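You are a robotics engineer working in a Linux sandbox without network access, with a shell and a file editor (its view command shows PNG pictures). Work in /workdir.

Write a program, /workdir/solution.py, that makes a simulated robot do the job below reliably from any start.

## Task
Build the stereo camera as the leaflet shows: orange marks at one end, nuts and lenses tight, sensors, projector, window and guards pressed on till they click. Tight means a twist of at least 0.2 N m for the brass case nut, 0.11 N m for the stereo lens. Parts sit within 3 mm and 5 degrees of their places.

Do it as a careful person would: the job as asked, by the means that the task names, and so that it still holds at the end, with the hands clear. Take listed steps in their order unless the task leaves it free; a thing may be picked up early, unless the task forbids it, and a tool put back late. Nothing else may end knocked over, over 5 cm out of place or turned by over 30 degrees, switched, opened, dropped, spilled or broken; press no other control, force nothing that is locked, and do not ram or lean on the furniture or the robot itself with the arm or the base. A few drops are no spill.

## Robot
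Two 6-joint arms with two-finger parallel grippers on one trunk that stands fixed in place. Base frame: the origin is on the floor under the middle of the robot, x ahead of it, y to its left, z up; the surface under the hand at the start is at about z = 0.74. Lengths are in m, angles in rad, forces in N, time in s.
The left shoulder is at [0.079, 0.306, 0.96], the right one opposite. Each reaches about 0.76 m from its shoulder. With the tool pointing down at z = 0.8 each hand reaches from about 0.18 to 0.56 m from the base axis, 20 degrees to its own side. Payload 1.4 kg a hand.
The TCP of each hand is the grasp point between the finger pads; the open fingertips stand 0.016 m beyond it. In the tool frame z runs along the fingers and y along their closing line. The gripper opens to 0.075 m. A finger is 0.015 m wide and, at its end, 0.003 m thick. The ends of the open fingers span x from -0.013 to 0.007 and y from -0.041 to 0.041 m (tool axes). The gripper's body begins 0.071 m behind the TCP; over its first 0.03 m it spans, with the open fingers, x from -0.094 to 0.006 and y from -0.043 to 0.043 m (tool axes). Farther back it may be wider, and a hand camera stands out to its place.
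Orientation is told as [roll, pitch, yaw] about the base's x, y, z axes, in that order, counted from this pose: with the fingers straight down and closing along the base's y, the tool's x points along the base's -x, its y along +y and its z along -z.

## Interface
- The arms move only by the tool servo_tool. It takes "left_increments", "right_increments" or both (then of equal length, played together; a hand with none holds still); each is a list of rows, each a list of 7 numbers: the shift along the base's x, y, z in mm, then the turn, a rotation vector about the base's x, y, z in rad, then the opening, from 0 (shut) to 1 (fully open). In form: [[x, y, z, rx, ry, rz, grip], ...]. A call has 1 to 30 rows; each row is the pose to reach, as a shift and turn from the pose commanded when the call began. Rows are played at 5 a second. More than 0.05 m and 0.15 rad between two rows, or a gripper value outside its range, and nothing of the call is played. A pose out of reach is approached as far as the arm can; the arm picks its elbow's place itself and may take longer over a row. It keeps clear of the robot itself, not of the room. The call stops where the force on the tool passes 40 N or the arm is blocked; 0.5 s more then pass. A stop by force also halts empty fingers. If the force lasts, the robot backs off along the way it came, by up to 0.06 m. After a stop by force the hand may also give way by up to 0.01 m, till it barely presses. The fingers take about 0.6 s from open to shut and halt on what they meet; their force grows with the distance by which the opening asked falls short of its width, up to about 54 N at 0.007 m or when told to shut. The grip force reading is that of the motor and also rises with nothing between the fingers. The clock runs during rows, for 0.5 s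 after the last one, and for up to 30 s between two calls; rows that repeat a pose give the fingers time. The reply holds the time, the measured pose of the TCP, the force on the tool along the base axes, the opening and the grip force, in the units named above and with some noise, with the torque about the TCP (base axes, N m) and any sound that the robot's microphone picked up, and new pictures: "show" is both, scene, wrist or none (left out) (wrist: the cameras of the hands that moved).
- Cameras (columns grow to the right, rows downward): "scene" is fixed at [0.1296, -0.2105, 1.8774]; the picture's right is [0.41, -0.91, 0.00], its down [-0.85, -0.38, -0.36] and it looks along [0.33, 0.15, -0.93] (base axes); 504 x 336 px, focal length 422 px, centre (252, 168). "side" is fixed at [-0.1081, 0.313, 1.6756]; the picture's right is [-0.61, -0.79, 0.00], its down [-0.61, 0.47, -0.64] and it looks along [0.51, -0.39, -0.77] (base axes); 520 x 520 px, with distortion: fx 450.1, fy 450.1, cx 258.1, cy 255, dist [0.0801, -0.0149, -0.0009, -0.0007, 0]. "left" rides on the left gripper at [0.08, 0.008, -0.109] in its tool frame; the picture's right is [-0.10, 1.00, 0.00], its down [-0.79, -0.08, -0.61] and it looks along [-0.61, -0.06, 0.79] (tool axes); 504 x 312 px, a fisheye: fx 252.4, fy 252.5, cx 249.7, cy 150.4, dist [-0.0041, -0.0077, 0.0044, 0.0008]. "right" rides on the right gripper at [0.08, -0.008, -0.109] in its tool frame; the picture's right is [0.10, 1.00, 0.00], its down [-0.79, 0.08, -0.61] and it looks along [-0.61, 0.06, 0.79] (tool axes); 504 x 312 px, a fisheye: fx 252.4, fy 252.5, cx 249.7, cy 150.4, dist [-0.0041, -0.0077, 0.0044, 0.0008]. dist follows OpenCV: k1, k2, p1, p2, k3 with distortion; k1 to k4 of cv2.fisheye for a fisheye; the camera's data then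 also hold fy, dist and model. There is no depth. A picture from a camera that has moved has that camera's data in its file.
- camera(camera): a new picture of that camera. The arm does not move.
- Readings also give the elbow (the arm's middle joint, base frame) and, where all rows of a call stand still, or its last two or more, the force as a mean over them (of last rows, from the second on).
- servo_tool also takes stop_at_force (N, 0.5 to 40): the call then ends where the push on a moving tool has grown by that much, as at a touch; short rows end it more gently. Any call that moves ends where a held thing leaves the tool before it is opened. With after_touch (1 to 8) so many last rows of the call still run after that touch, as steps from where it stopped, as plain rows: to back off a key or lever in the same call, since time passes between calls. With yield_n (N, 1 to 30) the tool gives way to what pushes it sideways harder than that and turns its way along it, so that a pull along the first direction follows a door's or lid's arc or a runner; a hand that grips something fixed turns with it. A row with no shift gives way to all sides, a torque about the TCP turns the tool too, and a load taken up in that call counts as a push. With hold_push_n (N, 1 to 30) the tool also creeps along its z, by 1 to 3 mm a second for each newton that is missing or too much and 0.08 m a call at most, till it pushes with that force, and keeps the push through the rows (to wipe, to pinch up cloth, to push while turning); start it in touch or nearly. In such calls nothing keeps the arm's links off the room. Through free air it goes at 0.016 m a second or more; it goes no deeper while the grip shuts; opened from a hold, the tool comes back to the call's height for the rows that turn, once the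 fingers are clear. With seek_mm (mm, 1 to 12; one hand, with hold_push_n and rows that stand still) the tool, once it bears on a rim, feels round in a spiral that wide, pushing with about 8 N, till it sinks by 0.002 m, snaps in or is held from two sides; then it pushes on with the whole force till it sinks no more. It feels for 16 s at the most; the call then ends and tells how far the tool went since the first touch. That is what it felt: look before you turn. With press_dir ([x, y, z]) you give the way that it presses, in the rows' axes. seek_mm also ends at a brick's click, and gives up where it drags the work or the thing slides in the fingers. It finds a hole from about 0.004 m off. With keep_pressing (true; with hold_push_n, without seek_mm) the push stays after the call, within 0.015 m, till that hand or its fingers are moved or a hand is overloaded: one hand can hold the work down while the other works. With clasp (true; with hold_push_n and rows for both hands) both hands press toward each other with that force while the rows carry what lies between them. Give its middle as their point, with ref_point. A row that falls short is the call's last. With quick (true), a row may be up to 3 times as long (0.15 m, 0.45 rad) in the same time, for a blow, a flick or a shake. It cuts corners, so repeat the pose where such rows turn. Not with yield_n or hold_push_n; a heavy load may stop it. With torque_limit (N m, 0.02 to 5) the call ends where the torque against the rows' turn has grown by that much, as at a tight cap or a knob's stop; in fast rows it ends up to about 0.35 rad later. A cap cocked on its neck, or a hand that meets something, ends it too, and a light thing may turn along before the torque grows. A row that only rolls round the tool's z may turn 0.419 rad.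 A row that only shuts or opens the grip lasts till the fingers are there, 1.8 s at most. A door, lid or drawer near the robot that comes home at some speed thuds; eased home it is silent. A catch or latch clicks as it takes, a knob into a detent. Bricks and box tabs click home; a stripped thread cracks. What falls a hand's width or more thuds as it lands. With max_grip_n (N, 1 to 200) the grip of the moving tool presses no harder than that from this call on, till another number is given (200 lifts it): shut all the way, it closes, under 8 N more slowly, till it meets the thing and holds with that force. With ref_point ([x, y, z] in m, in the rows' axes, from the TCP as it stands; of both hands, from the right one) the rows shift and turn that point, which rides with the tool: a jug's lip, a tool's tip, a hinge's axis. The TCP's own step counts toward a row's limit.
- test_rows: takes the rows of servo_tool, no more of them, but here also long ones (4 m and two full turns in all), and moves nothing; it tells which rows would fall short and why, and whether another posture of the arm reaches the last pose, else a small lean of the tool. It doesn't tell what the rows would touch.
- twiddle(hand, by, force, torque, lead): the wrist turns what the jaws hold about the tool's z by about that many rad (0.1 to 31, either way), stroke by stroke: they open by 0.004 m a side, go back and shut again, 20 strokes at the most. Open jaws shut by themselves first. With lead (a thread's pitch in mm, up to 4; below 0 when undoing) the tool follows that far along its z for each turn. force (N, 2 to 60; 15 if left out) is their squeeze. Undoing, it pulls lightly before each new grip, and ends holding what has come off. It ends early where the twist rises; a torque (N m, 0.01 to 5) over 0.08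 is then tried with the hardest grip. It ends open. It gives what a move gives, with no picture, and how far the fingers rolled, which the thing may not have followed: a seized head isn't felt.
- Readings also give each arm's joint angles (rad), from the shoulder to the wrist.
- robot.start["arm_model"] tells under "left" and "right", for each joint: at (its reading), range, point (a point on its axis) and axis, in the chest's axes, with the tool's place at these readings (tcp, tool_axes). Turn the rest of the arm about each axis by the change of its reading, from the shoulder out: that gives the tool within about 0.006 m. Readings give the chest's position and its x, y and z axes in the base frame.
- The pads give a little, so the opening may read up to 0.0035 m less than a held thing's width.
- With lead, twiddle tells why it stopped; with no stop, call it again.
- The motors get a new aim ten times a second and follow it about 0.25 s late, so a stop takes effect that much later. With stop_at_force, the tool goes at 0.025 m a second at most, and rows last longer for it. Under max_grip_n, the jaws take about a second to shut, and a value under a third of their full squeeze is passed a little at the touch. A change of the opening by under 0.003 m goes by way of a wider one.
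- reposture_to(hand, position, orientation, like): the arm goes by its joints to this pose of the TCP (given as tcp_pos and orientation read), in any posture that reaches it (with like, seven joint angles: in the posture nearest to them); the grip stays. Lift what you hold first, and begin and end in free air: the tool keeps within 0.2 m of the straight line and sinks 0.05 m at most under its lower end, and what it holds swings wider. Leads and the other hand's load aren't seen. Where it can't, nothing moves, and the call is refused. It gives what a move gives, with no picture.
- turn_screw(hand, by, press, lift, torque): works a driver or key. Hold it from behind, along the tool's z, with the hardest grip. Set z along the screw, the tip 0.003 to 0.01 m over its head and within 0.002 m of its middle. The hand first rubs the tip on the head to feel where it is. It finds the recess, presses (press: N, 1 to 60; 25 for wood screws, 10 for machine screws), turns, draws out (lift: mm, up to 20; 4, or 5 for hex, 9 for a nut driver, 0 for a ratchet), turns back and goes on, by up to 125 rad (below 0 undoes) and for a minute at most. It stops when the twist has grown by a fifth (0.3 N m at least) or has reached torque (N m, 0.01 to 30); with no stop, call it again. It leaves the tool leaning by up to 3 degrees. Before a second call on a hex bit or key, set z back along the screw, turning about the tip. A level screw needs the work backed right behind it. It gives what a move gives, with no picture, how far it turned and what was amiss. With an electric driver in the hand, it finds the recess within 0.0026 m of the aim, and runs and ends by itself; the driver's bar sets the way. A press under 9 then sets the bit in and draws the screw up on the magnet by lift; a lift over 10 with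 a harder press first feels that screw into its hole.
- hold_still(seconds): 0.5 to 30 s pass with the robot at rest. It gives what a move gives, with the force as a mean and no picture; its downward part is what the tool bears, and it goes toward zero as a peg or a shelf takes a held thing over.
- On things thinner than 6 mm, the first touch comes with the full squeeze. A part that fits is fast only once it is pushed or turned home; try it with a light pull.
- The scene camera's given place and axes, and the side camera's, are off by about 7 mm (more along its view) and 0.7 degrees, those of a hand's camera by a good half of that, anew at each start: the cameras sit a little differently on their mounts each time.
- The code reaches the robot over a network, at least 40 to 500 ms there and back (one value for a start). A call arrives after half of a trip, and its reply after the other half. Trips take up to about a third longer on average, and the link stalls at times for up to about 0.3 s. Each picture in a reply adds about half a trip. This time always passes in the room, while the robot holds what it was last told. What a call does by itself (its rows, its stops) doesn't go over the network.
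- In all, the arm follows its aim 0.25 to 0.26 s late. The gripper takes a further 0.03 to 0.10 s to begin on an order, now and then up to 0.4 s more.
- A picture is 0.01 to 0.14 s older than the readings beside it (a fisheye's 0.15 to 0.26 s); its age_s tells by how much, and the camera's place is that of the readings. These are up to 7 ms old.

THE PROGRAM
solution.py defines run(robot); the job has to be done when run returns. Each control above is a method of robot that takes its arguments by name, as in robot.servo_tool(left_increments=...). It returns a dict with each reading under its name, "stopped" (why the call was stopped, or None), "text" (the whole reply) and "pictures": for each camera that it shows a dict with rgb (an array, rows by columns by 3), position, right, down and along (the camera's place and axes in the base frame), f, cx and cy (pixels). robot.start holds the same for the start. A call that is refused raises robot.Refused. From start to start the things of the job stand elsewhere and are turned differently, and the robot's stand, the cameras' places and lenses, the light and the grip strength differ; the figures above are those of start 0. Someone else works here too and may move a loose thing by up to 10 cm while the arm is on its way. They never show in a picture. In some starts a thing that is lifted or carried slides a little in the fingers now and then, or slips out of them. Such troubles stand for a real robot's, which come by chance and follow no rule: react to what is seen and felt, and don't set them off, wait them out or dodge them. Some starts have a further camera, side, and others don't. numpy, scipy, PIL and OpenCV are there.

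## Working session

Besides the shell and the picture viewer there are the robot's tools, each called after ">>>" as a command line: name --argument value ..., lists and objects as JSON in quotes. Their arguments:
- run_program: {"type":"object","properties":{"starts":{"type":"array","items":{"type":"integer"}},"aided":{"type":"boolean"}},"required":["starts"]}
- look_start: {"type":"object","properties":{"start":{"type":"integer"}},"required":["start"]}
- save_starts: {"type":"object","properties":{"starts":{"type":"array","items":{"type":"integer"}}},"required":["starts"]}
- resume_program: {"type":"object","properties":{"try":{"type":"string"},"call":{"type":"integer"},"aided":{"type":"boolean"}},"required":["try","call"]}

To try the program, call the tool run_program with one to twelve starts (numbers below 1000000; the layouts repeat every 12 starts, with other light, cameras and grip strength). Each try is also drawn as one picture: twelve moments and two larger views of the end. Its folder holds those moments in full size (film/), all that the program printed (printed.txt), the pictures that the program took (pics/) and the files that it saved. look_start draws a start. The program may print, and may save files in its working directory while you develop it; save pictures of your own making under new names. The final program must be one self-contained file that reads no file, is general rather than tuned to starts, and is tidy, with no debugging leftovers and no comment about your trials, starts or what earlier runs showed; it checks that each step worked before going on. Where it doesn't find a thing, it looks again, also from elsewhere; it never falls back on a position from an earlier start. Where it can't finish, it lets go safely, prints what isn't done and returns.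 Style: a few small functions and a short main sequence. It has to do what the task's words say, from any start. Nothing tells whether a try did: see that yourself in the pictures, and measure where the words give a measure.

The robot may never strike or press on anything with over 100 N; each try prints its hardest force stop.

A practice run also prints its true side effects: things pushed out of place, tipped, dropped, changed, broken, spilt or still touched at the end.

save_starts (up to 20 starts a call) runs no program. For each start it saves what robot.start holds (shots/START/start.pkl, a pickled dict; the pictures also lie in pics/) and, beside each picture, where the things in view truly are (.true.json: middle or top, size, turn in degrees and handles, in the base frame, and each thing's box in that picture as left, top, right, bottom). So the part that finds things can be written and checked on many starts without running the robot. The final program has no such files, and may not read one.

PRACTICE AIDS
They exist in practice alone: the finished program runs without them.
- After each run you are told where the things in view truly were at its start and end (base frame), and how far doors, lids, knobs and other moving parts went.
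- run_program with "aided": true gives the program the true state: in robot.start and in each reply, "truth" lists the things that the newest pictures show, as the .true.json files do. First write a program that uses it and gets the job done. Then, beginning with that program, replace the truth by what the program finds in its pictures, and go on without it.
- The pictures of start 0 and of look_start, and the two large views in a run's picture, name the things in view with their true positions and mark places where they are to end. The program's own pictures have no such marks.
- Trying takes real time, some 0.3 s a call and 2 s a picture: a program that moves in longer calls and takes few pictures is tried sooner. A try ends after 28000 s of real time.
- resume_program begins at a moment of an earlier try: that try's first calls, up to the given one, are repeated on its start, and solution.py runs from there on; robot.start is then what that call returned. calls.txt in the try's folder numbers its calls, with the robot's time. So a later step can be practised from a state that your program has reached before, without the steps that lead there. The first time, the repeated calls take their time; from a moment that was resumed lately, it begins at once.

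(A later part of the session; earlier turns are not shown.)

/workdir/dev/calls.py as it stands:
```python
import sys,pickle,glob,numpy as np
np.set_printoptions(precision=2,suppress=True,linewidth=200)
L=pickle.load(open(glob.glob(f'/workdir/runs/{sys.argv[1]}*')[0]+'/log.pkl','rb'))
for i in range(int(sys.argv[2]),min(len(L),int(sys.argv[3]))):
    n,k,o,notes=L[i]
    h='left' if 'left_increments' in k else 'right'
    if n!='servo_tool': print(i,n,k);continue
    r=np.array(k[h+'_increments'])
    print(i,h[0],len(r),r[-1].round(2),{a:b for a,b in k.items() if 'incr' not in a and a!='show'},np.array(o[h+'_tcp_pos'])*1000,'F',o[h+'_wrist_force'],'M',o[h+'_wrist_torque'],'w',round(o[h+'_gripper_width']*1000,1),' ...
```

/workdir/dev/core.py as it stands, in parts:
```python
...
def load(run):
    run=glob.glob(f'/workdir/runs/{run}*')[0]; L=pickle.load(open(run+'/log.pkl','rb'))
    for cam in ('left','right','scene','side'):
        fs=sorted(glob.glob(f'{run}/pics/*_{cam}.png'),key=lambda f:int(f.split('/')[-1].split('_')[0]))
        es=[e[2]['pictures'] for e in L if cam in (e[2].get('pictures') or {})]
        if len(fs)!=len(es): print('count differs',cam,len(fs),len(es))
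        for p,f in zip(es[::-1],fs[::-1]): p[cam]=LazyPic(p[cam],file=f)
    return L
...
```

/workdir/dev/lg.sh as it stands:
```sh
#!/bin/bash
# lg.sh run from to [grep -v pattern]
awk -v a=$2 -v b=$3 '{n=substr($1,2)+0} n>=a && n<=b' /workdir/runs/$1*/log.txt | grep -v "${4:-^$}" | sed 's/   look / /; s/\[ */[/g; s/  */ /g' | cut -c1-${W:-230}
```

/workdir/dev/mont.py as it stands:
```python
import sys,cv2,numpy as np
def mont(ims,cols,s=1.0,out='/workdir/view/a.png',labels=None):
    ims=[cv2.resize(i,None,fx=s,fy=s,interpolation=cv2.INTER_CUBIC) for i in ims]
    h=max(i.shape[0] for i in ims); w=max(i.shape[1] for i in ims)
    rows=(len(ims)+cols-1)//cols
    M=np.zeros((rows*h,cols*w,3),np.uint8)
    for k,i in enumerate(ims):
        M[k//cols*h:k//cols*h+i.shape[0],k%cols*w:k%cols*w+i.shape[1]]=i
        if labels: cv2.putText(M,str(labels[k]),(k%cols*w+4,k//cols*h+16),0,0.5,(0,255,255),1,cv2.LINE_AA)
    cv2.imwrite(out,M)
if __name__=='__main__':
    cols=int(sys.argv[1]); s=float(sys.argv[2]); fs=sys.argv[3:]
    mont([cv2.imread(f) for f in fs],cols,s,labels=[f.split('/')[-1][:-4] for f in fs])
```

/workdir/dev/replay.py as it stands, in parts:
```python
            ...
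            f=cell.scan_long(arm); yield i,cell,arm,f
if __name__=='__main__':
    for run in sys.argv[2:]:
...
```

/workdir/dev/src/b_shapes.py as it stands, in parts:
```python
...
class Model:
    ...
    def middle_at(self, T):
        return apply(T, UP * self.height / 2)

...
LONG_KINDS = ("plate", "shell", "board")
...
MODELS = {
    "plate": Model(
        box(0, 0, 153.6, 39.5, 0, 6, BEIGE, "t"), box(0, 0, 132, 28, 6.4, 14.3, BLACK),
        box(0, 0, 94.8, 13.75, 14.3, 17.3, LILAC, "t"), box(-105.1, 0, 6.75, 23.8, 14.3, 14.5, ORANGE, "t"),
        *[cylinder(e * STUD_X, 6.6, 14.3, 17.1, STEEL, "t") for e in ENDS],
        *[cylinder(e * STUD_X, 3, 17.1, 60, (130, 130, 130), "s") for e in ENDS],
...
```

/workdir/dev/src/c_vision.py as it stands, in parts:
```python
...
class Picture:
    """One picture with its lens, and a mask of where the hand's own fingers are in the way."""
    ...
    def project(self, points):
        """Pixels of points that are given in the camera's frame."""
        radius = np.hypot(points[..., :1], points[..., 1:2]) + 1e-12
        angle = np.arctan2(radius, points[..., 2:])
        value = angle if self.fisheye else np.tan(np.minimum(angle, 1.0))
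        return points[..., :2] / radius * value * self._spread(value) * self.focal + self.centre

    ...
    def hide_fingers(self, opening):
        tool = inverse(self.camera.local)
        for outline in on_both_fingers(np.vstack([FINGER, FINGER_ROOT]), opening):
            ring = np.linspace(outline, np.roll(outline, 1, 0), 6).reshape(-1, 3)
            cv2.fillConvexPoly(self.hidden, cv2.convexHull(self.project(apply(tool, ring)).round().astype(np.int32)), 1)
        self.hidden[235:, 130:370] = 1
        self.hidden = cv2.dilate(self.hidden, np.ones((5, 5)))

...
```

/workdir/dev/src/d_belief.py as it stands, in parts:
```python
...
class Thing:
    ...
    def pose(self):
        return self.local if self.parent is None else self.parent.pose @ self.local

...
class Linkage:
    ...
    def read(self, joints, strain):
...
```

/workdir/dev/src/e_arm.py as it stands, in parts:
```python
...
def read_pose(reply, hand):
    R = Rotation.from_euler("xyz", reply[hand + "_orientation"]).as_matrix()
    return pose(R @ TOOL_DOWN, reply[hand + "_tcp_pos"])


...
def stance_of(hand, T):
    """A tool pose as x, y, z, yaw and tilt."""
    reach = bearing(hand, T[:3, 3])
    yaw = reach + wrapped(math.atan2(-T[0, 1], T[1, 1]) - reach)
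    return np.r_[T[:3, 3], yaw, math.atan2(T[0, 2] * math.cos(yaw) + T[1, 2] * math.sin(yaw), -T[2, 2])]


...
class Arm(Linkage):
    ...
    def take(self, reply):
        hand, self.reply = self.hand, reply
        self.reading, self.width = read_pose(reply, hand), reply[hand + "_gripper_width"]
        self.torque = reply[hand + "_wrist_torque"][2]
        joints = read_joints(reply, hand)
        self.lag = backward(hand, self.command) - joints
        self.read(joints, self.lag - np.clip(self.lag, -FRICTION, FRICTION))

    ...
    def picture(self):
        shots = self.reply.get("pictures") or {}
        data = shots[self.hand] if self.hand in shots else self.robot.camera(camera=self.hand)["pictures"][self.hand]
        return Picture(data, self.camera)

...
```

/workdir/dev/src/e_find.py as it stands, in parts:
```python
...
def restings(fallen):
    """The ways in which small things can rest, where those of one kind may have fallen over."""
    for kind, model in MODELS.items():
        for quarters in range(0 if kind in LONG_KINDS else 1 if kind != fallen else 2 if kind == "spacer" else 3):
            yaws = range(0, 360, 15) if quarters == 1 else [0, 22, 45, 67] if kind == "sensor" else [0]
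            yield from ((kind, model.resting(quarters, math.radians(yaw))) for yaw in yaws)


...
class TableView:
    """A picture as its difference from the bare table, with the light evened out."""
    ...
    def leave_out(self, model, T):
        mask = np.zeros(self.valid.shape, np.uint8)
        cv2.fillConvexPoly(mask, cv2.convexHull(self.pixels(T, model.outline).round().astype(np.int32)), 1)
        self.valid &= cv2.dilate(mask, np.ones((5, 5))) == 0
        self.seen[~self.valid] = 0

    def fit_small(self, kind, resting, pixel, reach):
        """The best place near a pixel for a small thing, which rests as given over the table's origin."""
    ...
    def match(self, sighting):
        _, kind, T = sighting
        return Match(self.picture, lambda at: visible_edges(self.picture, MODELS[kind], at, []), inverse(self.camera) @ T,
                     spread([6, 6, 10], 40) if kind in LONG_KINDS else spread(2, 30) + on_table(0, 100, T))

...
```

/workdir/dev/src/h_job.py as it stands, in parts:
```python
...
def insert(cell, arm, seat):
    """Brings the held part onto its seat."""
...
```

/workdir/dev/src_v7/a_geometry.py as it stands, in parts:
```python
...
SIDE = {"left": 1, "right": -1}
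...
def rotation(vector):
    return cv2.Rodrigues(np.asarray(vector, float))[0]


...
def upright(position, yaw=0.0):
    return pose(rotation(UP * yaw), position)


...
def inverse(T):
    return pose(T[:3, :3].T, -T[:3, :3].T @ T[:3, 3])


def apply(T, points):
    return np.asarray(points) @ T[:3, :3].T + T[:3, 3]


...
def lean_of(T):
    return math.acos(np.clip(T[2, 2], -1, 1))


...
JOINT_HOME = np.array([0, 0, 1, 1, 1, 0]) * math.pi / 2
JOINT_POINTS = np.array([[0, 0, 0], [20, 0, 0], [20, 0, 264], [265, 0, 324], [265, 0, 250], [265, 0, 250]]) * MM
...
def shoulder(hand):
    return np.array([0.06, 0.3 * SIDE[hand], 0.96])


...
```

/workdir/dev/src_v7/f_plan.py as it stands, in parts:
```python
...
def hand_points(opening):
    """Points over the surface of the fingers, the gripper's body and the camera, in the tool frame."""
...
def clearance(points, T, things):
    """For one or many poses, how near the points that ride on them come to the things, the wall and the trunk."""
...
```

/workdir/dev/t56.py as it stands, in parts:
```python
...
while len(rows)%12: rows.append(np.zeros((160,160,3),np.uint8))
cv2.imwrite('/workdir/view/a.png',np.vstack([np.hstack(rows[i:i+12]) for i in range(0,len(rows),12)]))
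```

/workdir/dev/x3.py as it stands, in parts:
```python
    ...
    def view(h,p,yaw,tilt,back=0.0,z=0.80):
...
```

```bash
cd /workdir; W=200 dev/lg.sh 028_start121 130 143; python dev/calls.py 028_start121 131 144 J | cut -c1-260; cat > /tmp/t2.py <<'EOF'
import sys; sys.path.insert(0,'/workdir/dev')
from core import *
for f in sorted(glob.glob('/workdir/runs/0[12]*/log.pkl')):
    try: L=pickle.load(open(f,'rb'))
    except Exception: continue
    last=-9
    for i,(n,k,o,_) in enumerate(L):
        if "robot's body" in o.get('text','') and n=='servo_tool':
            h='left' if 'left_increments' in k else 'right'
            if i-last>4:
                T=read_pose(o,h); print(f.split('/')[-2],i,h[0],np.delete(o[h+'_joint angles'],2),stance_of(h,T),'elbow',np.array(o[h+'_elbow']),'trunk',clearance(hand_points(.075),T,[]).round(3))
            last=i
EOF
python /tmp/t2.py
```

```text
#130 496s scan_long r(0.309 -0.399 0.809 y60 t11) lag[-1.6 -0.1 -2.5] F[0.7 0. 0.7] Mz-0.04 w74.9 she95/114 gua84/48 len88/99 len97/133 win100/40
#131 500s scan_long r(0.290 -0.358 0.809 y-14 t12) lag[-1.6 0.2 -2.2] F[-0.1 -0.4 2.2] Mz-0.01 w74.9 pla91/203 gua96/139 gua66/152 len90/139 len96/129 win89/82
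#131 500s forget lens B[458.7 -173.4 -0.0 y81.4 t0.0]T[458 -173 0 y-156 t0] inspect
#131 500s INSPECT [0.327, -0.366, 0.75] lens 0 q0.87 None 
#131 500s inspect r(0.290 -0.357 0.809 y-14 t12) lag[-1.6 0.2 -2.2] F[-0.1 -0.4 2.2] Mz-0.01 w74.9 pla91/203 gua96/139 gua66/152 len90/139 len96/129 win89/82 len95/127
#132 505s scan_long r(0.400 -0.300 0.951 y-0 t0) lag[0.1 -0.3 -1.2] F[-2.7 -0.1 -0.8] Mz-0.01 w74.9 pla98/581 she89/407 gua78/121 gua88/72 len98/97 len82/33 win96/50
#133 515s scan_long r(0.545 -0.448 0.810 y-95 t12) lag[-0.5 -0.9 -3.8] F[-3.5 1. -0.5] Mz-0.02 w74.9 gua100/78 len65/51
#134 523s !! None the right forearm leant on something, up to 5 N
#136 527s !! stopped in row 4 (right hand): the force on the tool passed its limit at 40 N (the readings are from after the stop); the commanded pose is now the measured one stopped in row 4 (right ha
#140 535s !! stopped in row 2 (right hand): the force on the tool passed its limit at 40 N (the readings are from after the stop); the commanded pose is now the measured one stopped in row 2 (right ha
#141 541s <#141 the right arm doesn't get where it should>
#143 544s !! stopped in row 7 (right hand): the force on the tool passed its limit at 40 N (the readings are from after the stop); the commanded pose is now the measured one stopped in row 7 (right ha
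131 r 19 [-23.21  42.21   0.48   0.06   0.05  -1.29   1.  ] {} [ 300.5 -364.5  810.9] F [-0.1, -0.4, 2.2] M [0.07, 0.05, -0.01] w 74.9 g 0.0   J [-0.278, 0.101, 0.0, 2.438, 0.365, 1.518, -0.113]
132 r 14 [113.81  57.48 140.12   0.03   0.2    0.24   1.  ] {} [ 412.6 -306.5  950.1] F [-2.7, -0.1, -0.8] M [0.01, -0.03, -0.01] w 74.9 g 0.1   J [-0.028, 0.447, 0.0, 1.388, 1.264, 1.524, -0.096]
133 r 24 [ 139.46 -153.37 -139.79   -0.11   -0.1    -1.67    1.  ] {} [ 552.7 -459.2  812.9] F [-3.5, 1.0, -0.5] M [-0.05, 0.0, -0.02] w 74.9 g 0.0   J [-0.344, 1.126, 0.0, 0.749, 1.18, 1.724, 1.246]
134 r 30 [-34.11 -49.78  83.3   -0.16  -0.12   2.34   1.  ] {} [ 493.6 -463.9  891.2] F [-14.8, 17.3, -4.1] M [-1.14, -0.54, -1.64] w 74.9 g 0.0   J [-0.405, 0.918, 0.0, 0.836, 1.365, 1.232, -0.991]
135 r 9 [ 18.67 -15.62 -83.09  -0.05   0.02   0.25   1.  ] {} [ 496.5 -453.9  849.4] F [-4.2, 21.8, 13.6] M [-3.57, 0.19, -1.98] w 74.9 g 0.0   J [-0.351, 1.066, 0.0, 0.73, 1.438, 1.3, -1.143]
136 r 4 [ 0.  0. 45. -0. -0.  0.  1.] {} [ 504.  -447.4  856.4] F [-2.0, 1.5, 0.2] M [0.12, 0.06, -0.02] w 74.9 g 0.0  stopped in row 4 (right hand): the force on the tool passed  J [-0.363, 1.093, 0.0, 0.653, 1.468, 1.227, -1.068]
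137 r 10 [-0.  0.  0. -0. -0. -0.  1.] {} [ 506.5 -445.4  858.6] F [-3.0, 3.0, -0.7] M [-0.12, -0.01, -0.1] w 74.9 g 0.0   J [-0.353, 1.089, 0.0, 0.648, 1.471, 1.234, -1.105]
138 r 13 [ 30.32 -78.04 -49.37  -0.18  -0.19   0.24   1.  ] {} [ 507.1 -456.5  856.5] F [0.9, 22.9, 16.6] M [-3.94, 0.59, -1.93] w 74.9 g 0.0   J [-0.337, 1.049, 0.0, 0.726, 1.408, 1.332, -1.171]
139 r 4 [ 0. -0. 45.  0.  0.  0.  1.] {} [ 524.3 -457.6  868. ] F [-9.3, 24.3, 1.7] M [-3.45, -1.85, -2.79] w 74.9 g 0.1   J [-0.351, 1.107, 0.0, 0.565, 1.454, 1.271, -1.115]
140 r 10 [-0.  0. -0. -0.  0.  0.  1.] {} [ 524.7 -450.2  869. ] F [-14.5, 6.3, -3.5] M [0.08, -0.11, -0.04] w 74.9 g 0.0  stopped in row 2 (right hand): the force on the tool passed  J [-0.354, 1.114, 0.0, 0.555, 1.457, 1.227, -1.037]
141 r 25 [ 11.18 -75.09 -59.89  -0.18  -0.12   0.29   1.  ] {} [ 518.8 -457.9  864.6] F [0.2, 26.1, 18.3] M [-4.5, 0.58, -2.06] w 74.9 g 0.1   J [-0.316, 1.018, 0.0, 0.747, 1.365, 1.372, -1.239]
142 r 4 [-0.  0. 45.  0.  0. -0.  1.] {} [ 526.4 -452.   878.3] F [-10.1, 27.1, 5.4] M [-3.55, -0.99, -2.38] w 74.9 g 0.1   J [-0.328, 1.07, 0.0, 0.593, 1.461, 1.288, -1.222]
143 r 10 [-0.  0. -0.  0.  0. -0.  1.] {} [ 530.1 -447.4  884.6] F [-11.7, 7.1, -0.4] M [-0.42, -0.26, -0.57] w 74.9 g 0.0  stopped in row 7 (right hand): the force on the tool passed  J [-0.333, 1.073, 0.0, 0.564, 1.461, 1.248, -1.138]
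018_start62 292 r [ 1.09  0.31  2.08  0.39  1.5  -0.17] [0.22 0.02 0.83 1.28 0.37] elbow [ 0.1  -0.21  1.21] trunk 0.013
018_start62 298 r [ 1.11  0.46  2.16  0.15  1.54 -0.07] [0.22 0.02 0.77 1.18 0.36] elbow [ 0.12 -0.18  1.2 ] trunk 0.008
018_start62 319 r [ 1.1   0.31  2.08  0.38  1.53 -0.09] [0.22 0.02 0.83 1.19 0.37] elbow [ 0.11 -0.21  1.21] trunk 0.013
021_start74 249 l [ 0.81  0.06  2.47  0.33  1.39 -0.41] [ 0.23  0.11  0.81 -1.26  0.33] elbow [0.08 0.28 1.22] trunk 0.05
021_start74 350 r [ 1.07  0.36  2.07  0.36  1.48 -0.23] [0.23 0.02 0.82 1.32 0.35] elbow [ 0.11 -0.2   1.2 ] trunk 0.02
021_start82 502 r [-0.6   0.12  2.61  0.02  1.72  0.28] [ 0.27 -0.46  0.78 -0.92  0.42] elbow [ 0.1  -0.33  1.22] trunk 0.05
025_start86 276 r [ 1.08  0.36  2.09  0.34  1.51 -0.12] [0.23 0.02 0.82 1.21 0.35] elbow [ 0.12 -0.2   1.21] trunk 0.02
027_start100 442 r [ 0.2  -0.19  2.77 -0.11  1.61  0.15] [ 0.32 -0.25  0.83  0.06  0.66] elbow [ 0.03 -0.31  1.22] trunk 0.05
028_start120 363 l [ 0.26 -0.23  2.71  0.44  1.61  0.32] [0.22 0.25 0.82 0.06 0.22] elbow [0.02 0.31 1.22] trunk -0.045
028_start122 72 r [-0.57  0.23  2.77  0.25  0.76 -1.62] [ 0.24 -0.31  0.76  1.03  0.82] elbow [ 0.13 -0.34  1.22] trunk 0.011
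028_start122 98 r [0.98 0.18 2.28 0.67 1.76 1.38] [ 0.2  -0.08  0.82 -0.4   0.19] elbow [ 0.1  -0.24  1.22] trunk -0.064
028_start122 193 l [1.07 0.31 2.13 0.69 1.76 1.33] [0.19 0.04 0.82 0.26 0.19] elbow [0.11 0.21 1.21] trunk -0.07
028_start122 207 r [-0.48 -0.2   2.78  0.04  1.9   0.47] [ 0.25 -0.44  0.82 -1.05  0.61] elbow [ 0.03 -0.28  1.22] trunk 0.019
028_start122 253 l [ 0.69 -0.02  2.48  0.68  1.42 -1.1 ] [ 0.22  0.19  0.83 -1.79  0.13] elbow [0.07 0.29 1.23] trunk 0.009
028_start122 298 l [0.95 0.2  2.28 0.68 1.76 1.4 ] [0.2  0.08 0.82 0.45 0.19] elbow [0.1  0.24 1.22] trunk -0.056
028_start122 387 l [-0.16  0.01  2.52  0.66  1.39 -1.4 ] [ 0.25  0.34  0.81 -1.24  0.17] elbow [0.08 0.3  1.22] trunk 0.05
028_start124 24 r [ 0.47 -0.13  2.85 -0.27  2.12  0.66] [ 0.32 -0.24  0.82 -0.36  0.85] elbow [ 0.05 -0.31  1.22] trunk 0.05
028_start124 226 r [ 1.18  0.63  1.81 -0.07  2.01  0.53] [0.3  0.16 0.83 0.51 0.87] elbow [ 0.13 -0.14  1.18] trunk 0.018
```

```bash
cd /workdir; cat > /tmp/t2.py <<'EOF'
import sys; sys.path.insert(0,'/workdir/dev')
from core import *
np.set_printoptions(precision=3)
def pts(h,q):
    side=SIDE[h]; axes=np.array([[0,0,-side],[0,1,0],[0,1,0],[0,1,0],[side,0,0],[0,0,side]],float); T=upright(shoulder(h)); P=[]
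    for p,a,an in zip(JOINT_POINTS,axes,q-JOINT_HOME):
        P.append(apply(T,p)); R=rotation(a*an); T=T@pose(R,p-R@p)
    return np.array(P)
ok=[]
for f in sorted(glob.glob('/workdir/runs/0[12]*/log.pkl')):
    try: L=pickle.load(open(f,'rb'))
    except Exception: continue
    last=-9
    for i,(n,k,o,_) in enumerate(L):
        if n!='servo_tool' or ('left_increments' in k)==('right_increments' in k): continue
        h='left' if 'left_increments' in k else 'right'; q=np.delete(o[h+'_joint angles'],2); T=read_pose(o,h)
        if "robot's body" in o.get('text',''):
            if i-last>4:
                P=pts(h,q); hp=apply(T,hand_points(.075)); m=hp[hp[:,0].argmin()]
                print(f.split('/')[-2],i,h[0],q[:4].round(2),'pitch',P[3]*[1,SIDE[h],1],'wrist',P[4]*[1,SIDE[h],1],'hand',m*[1,SIDE[h],1],re.findall('short by [^)]*',o['text'])[:1])
            last=i
        elif T[0,3]<0.33 and f>'/workdir/runs/02':
            P=pts(h,q); ok.append(np.r_[P[3]*[1,SIDE[h],1],P[4]*[1,SIDE[h],1],q])
ok=np.array(ok)
for lo in np.arange(0,0.5,0.05):
    s=ok[(ok[:,4]>lo)&(ok[:,4]<lo+.05)]
    if len(s): print(round(lo,2),len(s),'min wrist x',s[s[:,3].argmin()].round(2),' min pitch x',s[:,0].min().round(3))
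print(ok[:,8].max())
EOF
python /tmp/t2.py
```

```text
018_start62 292 r [1.09 0.31 2.08 0.39] pitch [0.203 0.023 1.073] wrist [ 0.215 -0.     1.004] hand [ 0.148 -0.012  0.887] ['short by 0.013 m and 0.0 rad']
018_start62 298 r [1.11 0.46 2.16 0.16] pitch [0.199 0.021 1.013] wrist [ 0.211 -0.002  0.944] hand [0.143 0.105 0.848] ['short by 0.006 m and 0.017 rad']
018_start62 319 r [1.1  0.31 2.08 0.38] pitch [0.203 0.023 1.073] wrist [ 0.215 -0.001  1.004] hand [0.148 0.106 0.908] ['short by 0.011 m and 0.0 rad']
021_start74 249 l [0.82 0.06 2.47 0.32] pitch [0.215 0.136 1.057] wrist [0.229 0.121 0.986] hand [0.157 0.111 0.872] ['short by 0.008 m and 0.0 rad']
021_start74 350 r [1.08 0.36 2.07 0.36] pitch [0.212 0.02  1.059] wrist [ 0.223 -0.002  0.989] hand [ 0.155 -0.008  0.872] ['short by 0.006 m and 0.0 rad']
021_start82 502 r [-0.6   0.12  2.61  0.02] pitch [0.229 0.416 1.021] wrist [0.253 0.432 0.953] hand [0.16  0.352 0.85 ] ['short by 0.003 m and 0.0 rad']
025_start86 276 r [1.08 0.36 2.09 0.34] pitch [0.21  0.022 1.057] wrist [ 0.222 -0.001  0.988] hand [ 0.155 -0.015  0.871] ['short by 0.008 m and 0.0 rad']
027_start100 442 r [ 0.2  -0.19  2.77 -0.11] pitch [0.208 0.269 1.043] wrist [0.252 0.26  0.985] hand [0.16  0.236 0.858] ['short by 0.013 m and 0.0 rad']
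028_start120 363 l [ 0.26 -0.23  2.71  0.44] pitch [0.212 0.26  1.06 ] wrist [0.228 0.256 0.988] hand [0.09  0.267 0.909] ['short by 0.003 m and 0.07 rad']
028_start122 72 r [-0.57  0.23  2.76  0.25] pitch [0.207 0.395 0.983] wrist [0.201 0.391 0.909] hand [0.137 0.434 0.77 ] ['short by 0.008 m and 0.0 rad']
028_start122 98 r [0.98 0.18 2.28 0.67] pitch [0.209 0.077 1.067] wrist [0.21  0.076 0.993] hand [0.071 0.044 0.921] ['short by 0.02 m and 0.017 rad']
028_start122 193 l [1.07 0.31 2.13 0.69] pitch [0.206 0.033 1.063] wrist [0.207 0.032 0.989] hand [0.065 0.02  0.917] ['short by 0.002 m and 0.07 rad']
028_start122 207 r [-0.48 -0.2   2.78  0.04] pitch [0.191 0.368 1.043] wrist [0.224 0.385 0.979] hand [0.154 0.313 0.856] ['short by 0.004 m and 0.122 rad']
028_start122 253 l [ 0.69 -0.02  2.48  0.68] pitch [0.226 0.164 1.071] wrist [0.226 0.164 0.997] hand [0.144 0.131 0.901] ['short by 0.007 m and 0.087 rad']
028_start122 298 l [0.95 0.2  2.28 0.68] pitch [0.217 0.08  1.062] wrist [0.216 0.081 0.988] hand [0.079 0.043 0.917] ['short by 0.007 m and 0.0 rad']
028_start122 387 l [-0.16  0.01  2.52  0.66] pitch [0.27  0.333 1.058] wrist [0.266 0.333 0.984] hand [0.185 0.339 0.877] ['short by 0.014 m and 0.0 rad']
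028_start124 24 r [ 0.47 -0.13  2.86 -0.27] pitch [0.185 0.237 1.022] wrist [0.227 0.216 0.964] hand [0.161 0.204 0.82 ] ['short by 0.003 m and 0.0 rad']
028_start124 226 r [ 1.18  0.63  1.81 -0.08] pitch [ 0.205 -0.051  1.023] wrist [ 0.225 -0.098  0.97 ] hand [ 0.153 -0.098  0.828] ['short by 0.005 m and 0.0 rad']
0.0 53 min wrist x [0.2  0.03 1.12 0.2  0.03 1.05 1.08 0.2  2.   0.96 1.77 1.4 ]  min pitch x 0.202
0.05 46 min wrist x [0.2  0.05 1.12 0.2  0.05 1.04 1.04 0.13 2.1  0.9  1.78 1.42]  min pitch x 0.205
0.1 44 min wrist x [ 0.21  0.14  1.01  0.22  0.12  0.93  0.85  0.24  2.57  0.04  1.4  -0.39]  min pitch x 0.206
0.15 54 min wrist x [ 0.21  0.17  1.16  0.21  0.17  1.09  0.72 -0.26  2.29  1.13  1.39 -1.28]  min pitch x 0.204
0.2 33 min wrist x [ 0.18  0.24  1.08  0.23  0.22  1.02  0.46 -0.38  2.73  0.1   2.12  0.66]  min pitch x 0.184
0.25 106 min wrist x [ 0.19  0.27  0.99  0.24  0.26  0.94  0.22  0.06  2.92 -0.68  1.26 -0.2 ]  min pitch x 0.191
0.3 127 min wrist x [ 0.23  0.33  1.12  0.23  0.33  1.05 -0.19 -0.31  2.49  1.02  1.39 -1.43]  min pitch x 0.208
0.35 36 min wrist x [ 0.21  0.4   0.97  0.2   0.39  0.9  -0.57  0.28  2.77  0.18  0.75 -1.62]  min pitch x 0.19
0.4 938 min wrist x [ 0.24  0.43  1.05  0.25  0.43  0.98 -0.62  0.05  2.51  0.41  1.6   0.02]  min pitch x 0.226
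0.45 26 min wrist x [ 0.22  0.44  1.05  0.24  0.45  0.98 -0.71  0.03  2.53  0.27  1.34 -0.69]  min pitch x 0.221
2.971
```

```bash
cd /workdir; cat > dev/insp.py <<'EOF'
# inspections of the experiment runs, rebuilt offline
import sys; sys.path.insert(0,'/workdir/dev')
from core import *
import io
class Cam:
    def __init__(s,T,local): s.pose=T; s.local=local
def cases(pattern):
    for run in sorted(glob.glob(f'/workdir/runs/{pattern}')):
        run=run.split('/')[-1]
        with contextlib.redirect_stdout(io.StringIO()): L=load(run)
        mounts={}
        for i,(n,k,o,notes) in enumerate(L):
            if 'inspect' not in notes: continue
            I=notes['inspect']; views=[]
            for j in I['at']:
                nj=L[j][3]; h=nj['hand']; pic=Picture(L[j][2]['pictures'][h],Cam(nj['camera'],inverse(nj['pose'])@nj['camera'])); pic.hide_fingers(L[j][2][h+'_gripper_width'])
                v=TableView(pic)
                for kind,T,parent in nj['things']:
                    if parent or kind in LONG_KINDS or math.dist(MODELS[kind].middle_at(T)[:2],I['spot'][:2])>0.018: v.leave_out(MODELS[kind],T)
                views.append(v)
            c=[t for j in I['at'] for t in L[j][2].get('truth',[]) if t['name'].split()[-1] in MODELS and t['size'][0]<0.1 and math.dist(t['centre'][:2],I['spot'][:2])<0.032]
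            t=min(c,key=lambda t:math.dist(t['centre'][:2],I['spot'][:2])) if c else None
            yield run[-3:]+f'#{i}',I,views,t
def crop(view,spot,r=0.035,size=150):
    q=apply(inverse(view.camera),spot); u=view.picture.project(q); h=int(252*r/np.linalg.norm(q))
    return cv2.resize(cv2.getRectSubPix(view.picture.rgb[...,::-1].copy(),(2*h,2*h),tuple(map(float,u))),(size,size),interpolation=cv2.INTER_CUBIC)
if __name__=='__main__':
    ims=[]; seen=collections.Counter()
    for name,I,views,t in cases(sys.argv[1]):
        key=(t['name'].split()[-1],round(t['tilt']/90)) if t else ('none',0)
        if key[0] not in sys.argv[2].split(','): continue
        seen[key]+=1
        if seen[key]>int(sys.argv[3]): continue
        im=np.hstack([crop(v,I['spot']) for v in views]); cv2.putText(im,f'{name} {key}',(2,12),0,.45,(255,0,255),1); ims.append((key,im))
    ims=[im for _,im in sorted(ims,key=lambda x:x[0])]
    while len(ims)%4: ims.append(ims[0]*0)
    cv2.imwrite('/workdir/view/a.png',np.vstack([np.hstack(ims[i:i+4]) for i in range(0,len(ims),4)])); print(seen)
EOF
python dev/insp.py '028*' window,projector,nut,lens,guard,spacer,sensor 3
```

```text
Counter({('spacer', 0): 13, ('sensor', 0): 7, ('window', 0): 6, ('lens', 0): 6, ('spacer', 1): 6, ('guard', 0): 6, ('guard', 1): 6, ('window', 1): 6, ('sensor', 1): 5, ('projector', 0): 5, ('nut', 1): 4, ('projector', 1): 4, ('lens', 1): 3, ('nut', 0): 3, ('projector', 2): 2, ('sensor', 2): 1, ('spacer', 2): 1, ('guard', 2): 1, ('window', 2): 1})
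```

View /workdir/view/a.png

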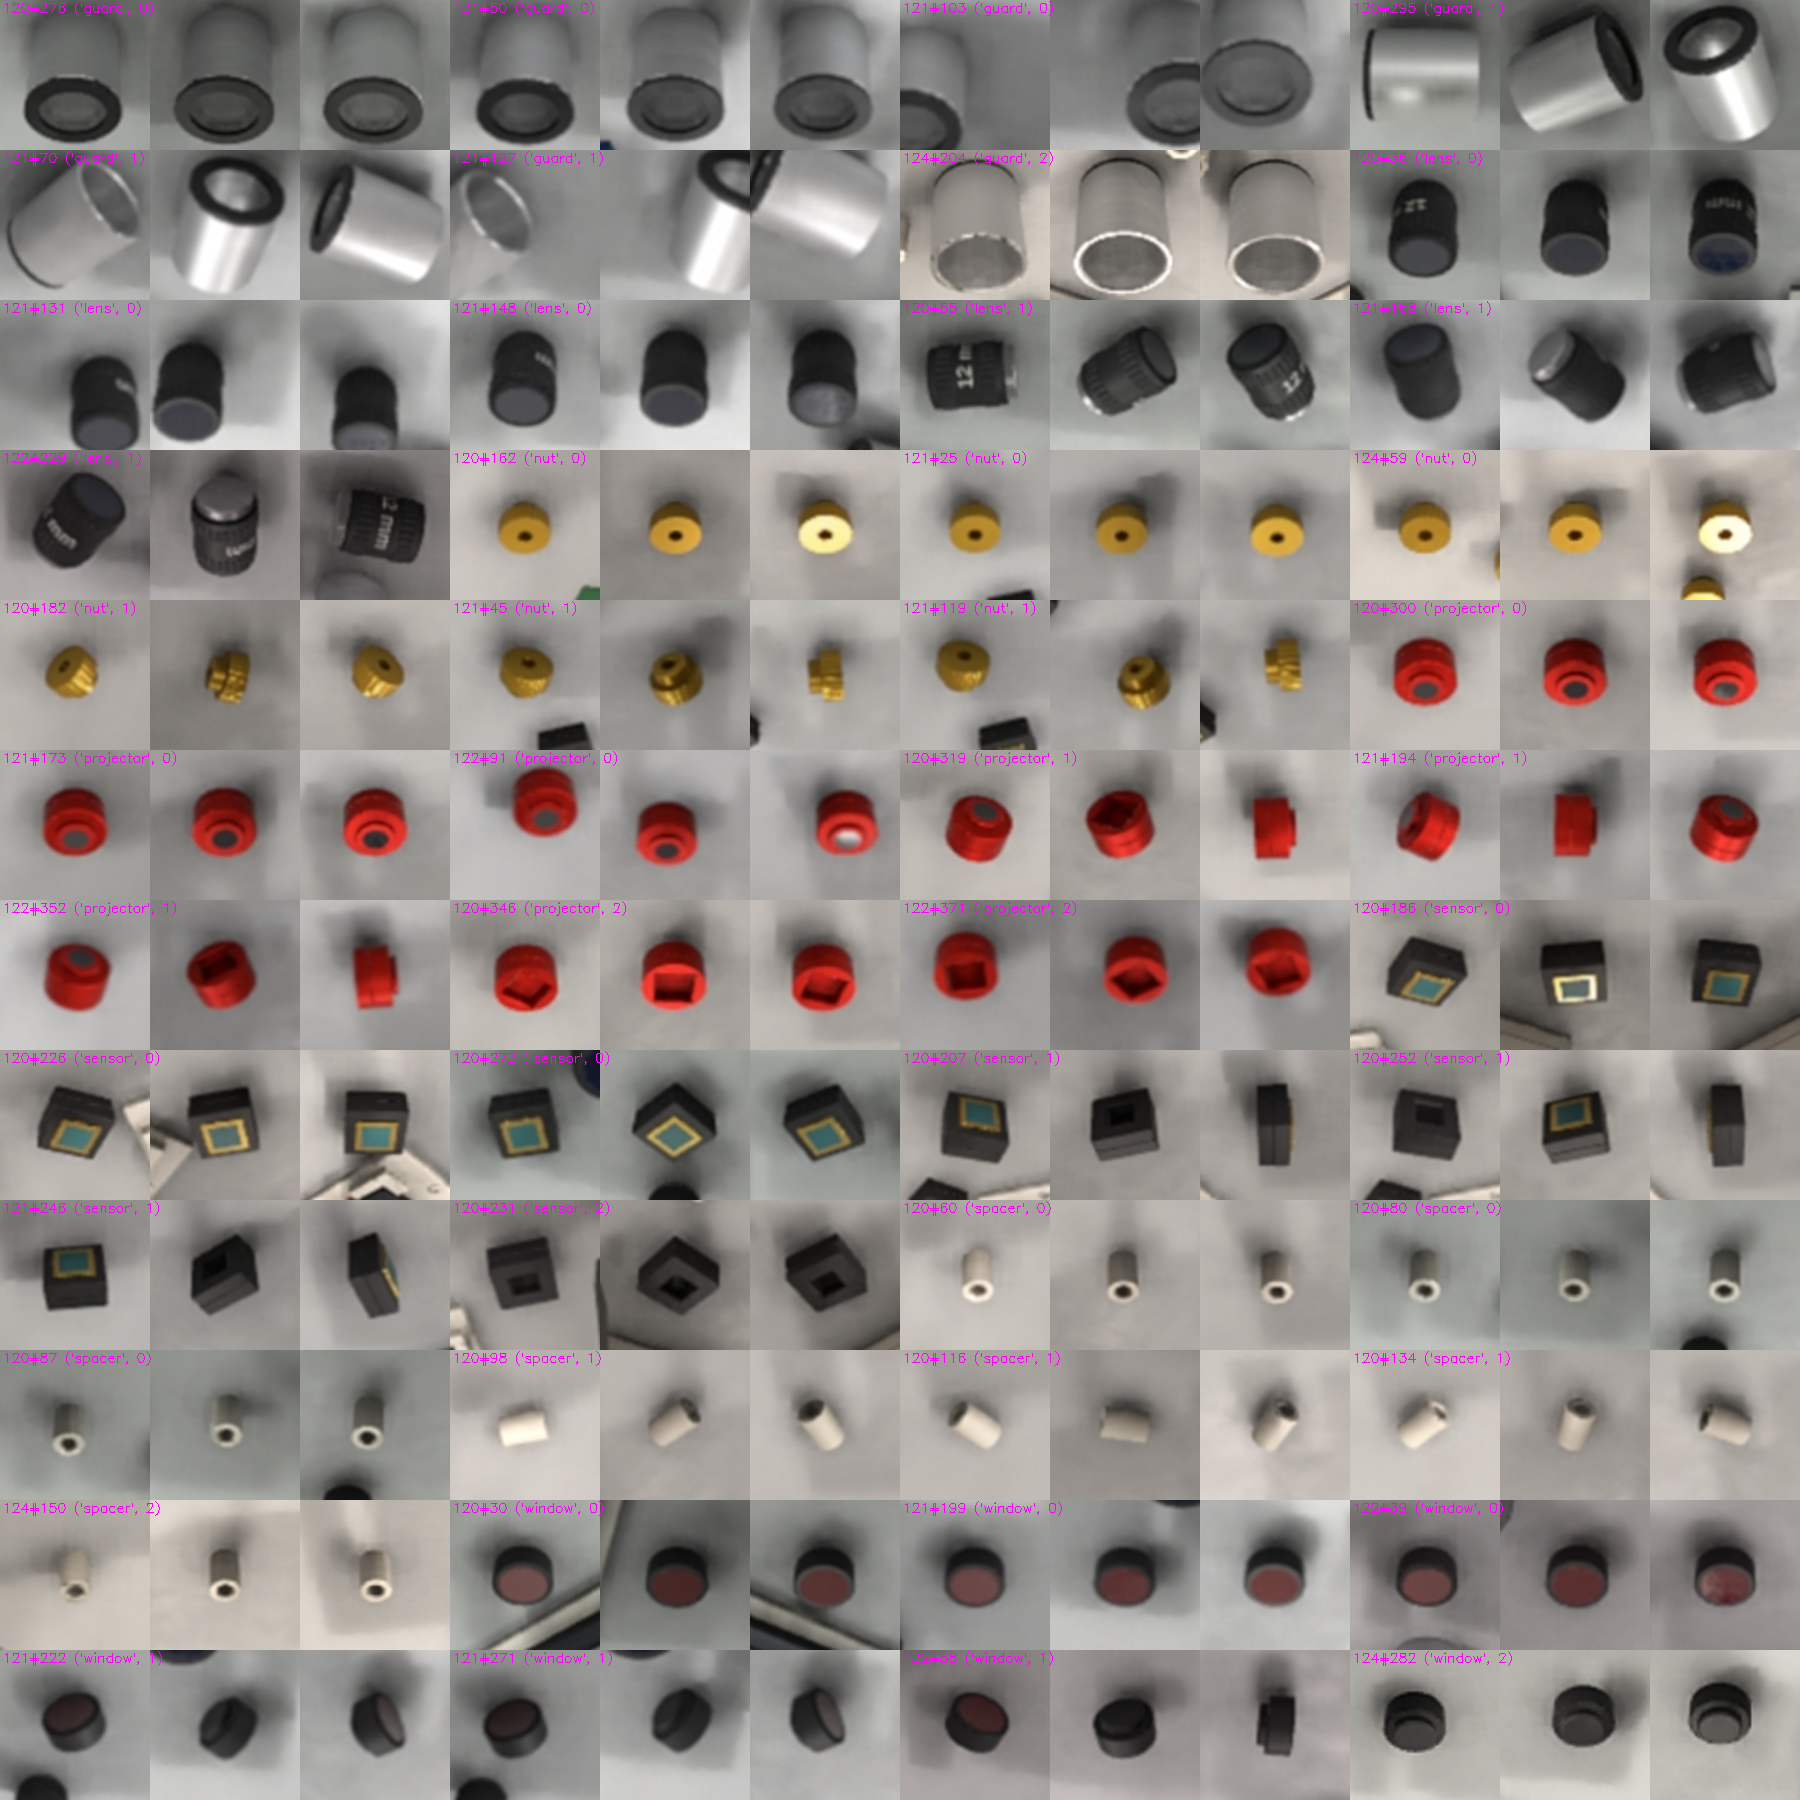

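```bash
cd /workdir; cat > /tmp/t3.py <<'EOF'
exec(open('/workdir/dev/insp.py').read().split("if __name__")[0])
import copy
CS=list(cases('028*'))
_ex=explained; HUE=0
def explained(seen,valid,drawn,ls):
    f=lambda a:a+HUE*(a-a.mean(-1,keepdims=True))
    return _ex(f(seen),valid,f(drawn),ls)
out=[]
for name,I,views,t in CS[int(sys.argv[1])::2]:
    pixels=[tuple(v.pixels(upright(I['spot']),np.zeros(3)).astype(int).clip(0,np.array(v.valid.shape[::-1])-1)) for v in views]
    rs=list(restings(I['fallen'])); Q={}
    for HUE in (0,1.5,3):
        fits=[[v.fit_small(*r,p,16) for v,p in zip(views,pixels)] for r in rs]
        q=np.array([[s.quality for s in f] for f in fits]); sc=np.full(q.shape,np.nan)
        for j in np.argsort(-q.mean(1))[:8]: sc[j]=[v.match(s).score for v,s in zip(views,fits[j])]
        Q[HUE]=q,sc
    out.append((name,I,t,rs,Q))
pickle.dump(out,open(f'/tmp/q{sys.argv[1]}.pkl','wb'))
EOF
(OMP_NUM_THREADS=1 python /tmp/t3.py 0 &  OMP_NUM_THREADS=1 python /tmp/t3.py 1; wait)
cat > /tmp/t4.py <<'EOF'
import sys; sys.path.insert(0,'/workdir/dev')
from core import *
out=sum((pickle.load(open(f'/tmp/q{k}.pkl','rb')) for k in (0,1)),[])
rows=[]
for name,I,t,rs,Q in out:
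    kind=t['name'].split()[-1] if t else None; qt=round(t['tilt']/90) if t else 0
    if kind=='spacer' and qt==2: qt=0
    def good(r):
        if r[0]!=kind or round(lean_of(r[1])/1.57)!=qt: return False
        if qt==1 and I['oracle'] is not None:
            d=I['oracle'][:3,2]@r[1][:3,2]; return (abs(d) if kind=='spacer' else d)>0.8
        return True
    g=np.array([good(r) for r in rs]); line=f'{kind}{qt} {name} f={I["fallen"][:3]}'.ljust(26)
    for hue,(q,sc) in Q.items():
        qm=q.clip(0).mean(1); tot=np.nan_to_num((qm+sc.mean(1))/2)
        b=np.argmax(tot*~g); a=np.argmax(tot*g+qm*g*1e-3)
        line+=(f' | {qm[a]*100:3.0f}+{np.nan_to_num(sc[a].mean())*100:3.0f}' if g.any() else ' |        ')+f' vs {rs[b][0][:3]}{round(lean_of(rs[b][1])/1.57)} {qm[b]*100:3.0f}+{sc[b].mean()*100:3.0f}'+(' X' if g.any() and tot[b]>tot[a] else '  ')
    rows.append(line)
print('\n'.join(sorted(rows)))
EOF
python /tmp/t4.py
```

```text
Shell command timed out.
Tool interaction exceeded 880.0 seconds.
```

```bash

```

```text
(no output)
```

```bash
cd /workdir; ps aux | grep -c "t3.py"; ps aux | grep python | head; ls -la /tmp/q?.pkl /tmp/t4.py 2>&1; free -m
```

```text
1
agent     9060  0.0  0.0   4320  2644 ?        S    23:02   0:00 grep python
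ls: cannot access '/tmp/q?.pkl': No such file or directory
ls: cannot access '/tmp/t4.py': No such file or directory
               total        used        free      shared  buff/cache   available
Mem:            3984         304        3758          13          91        3680
Swap:              0           0           0
```

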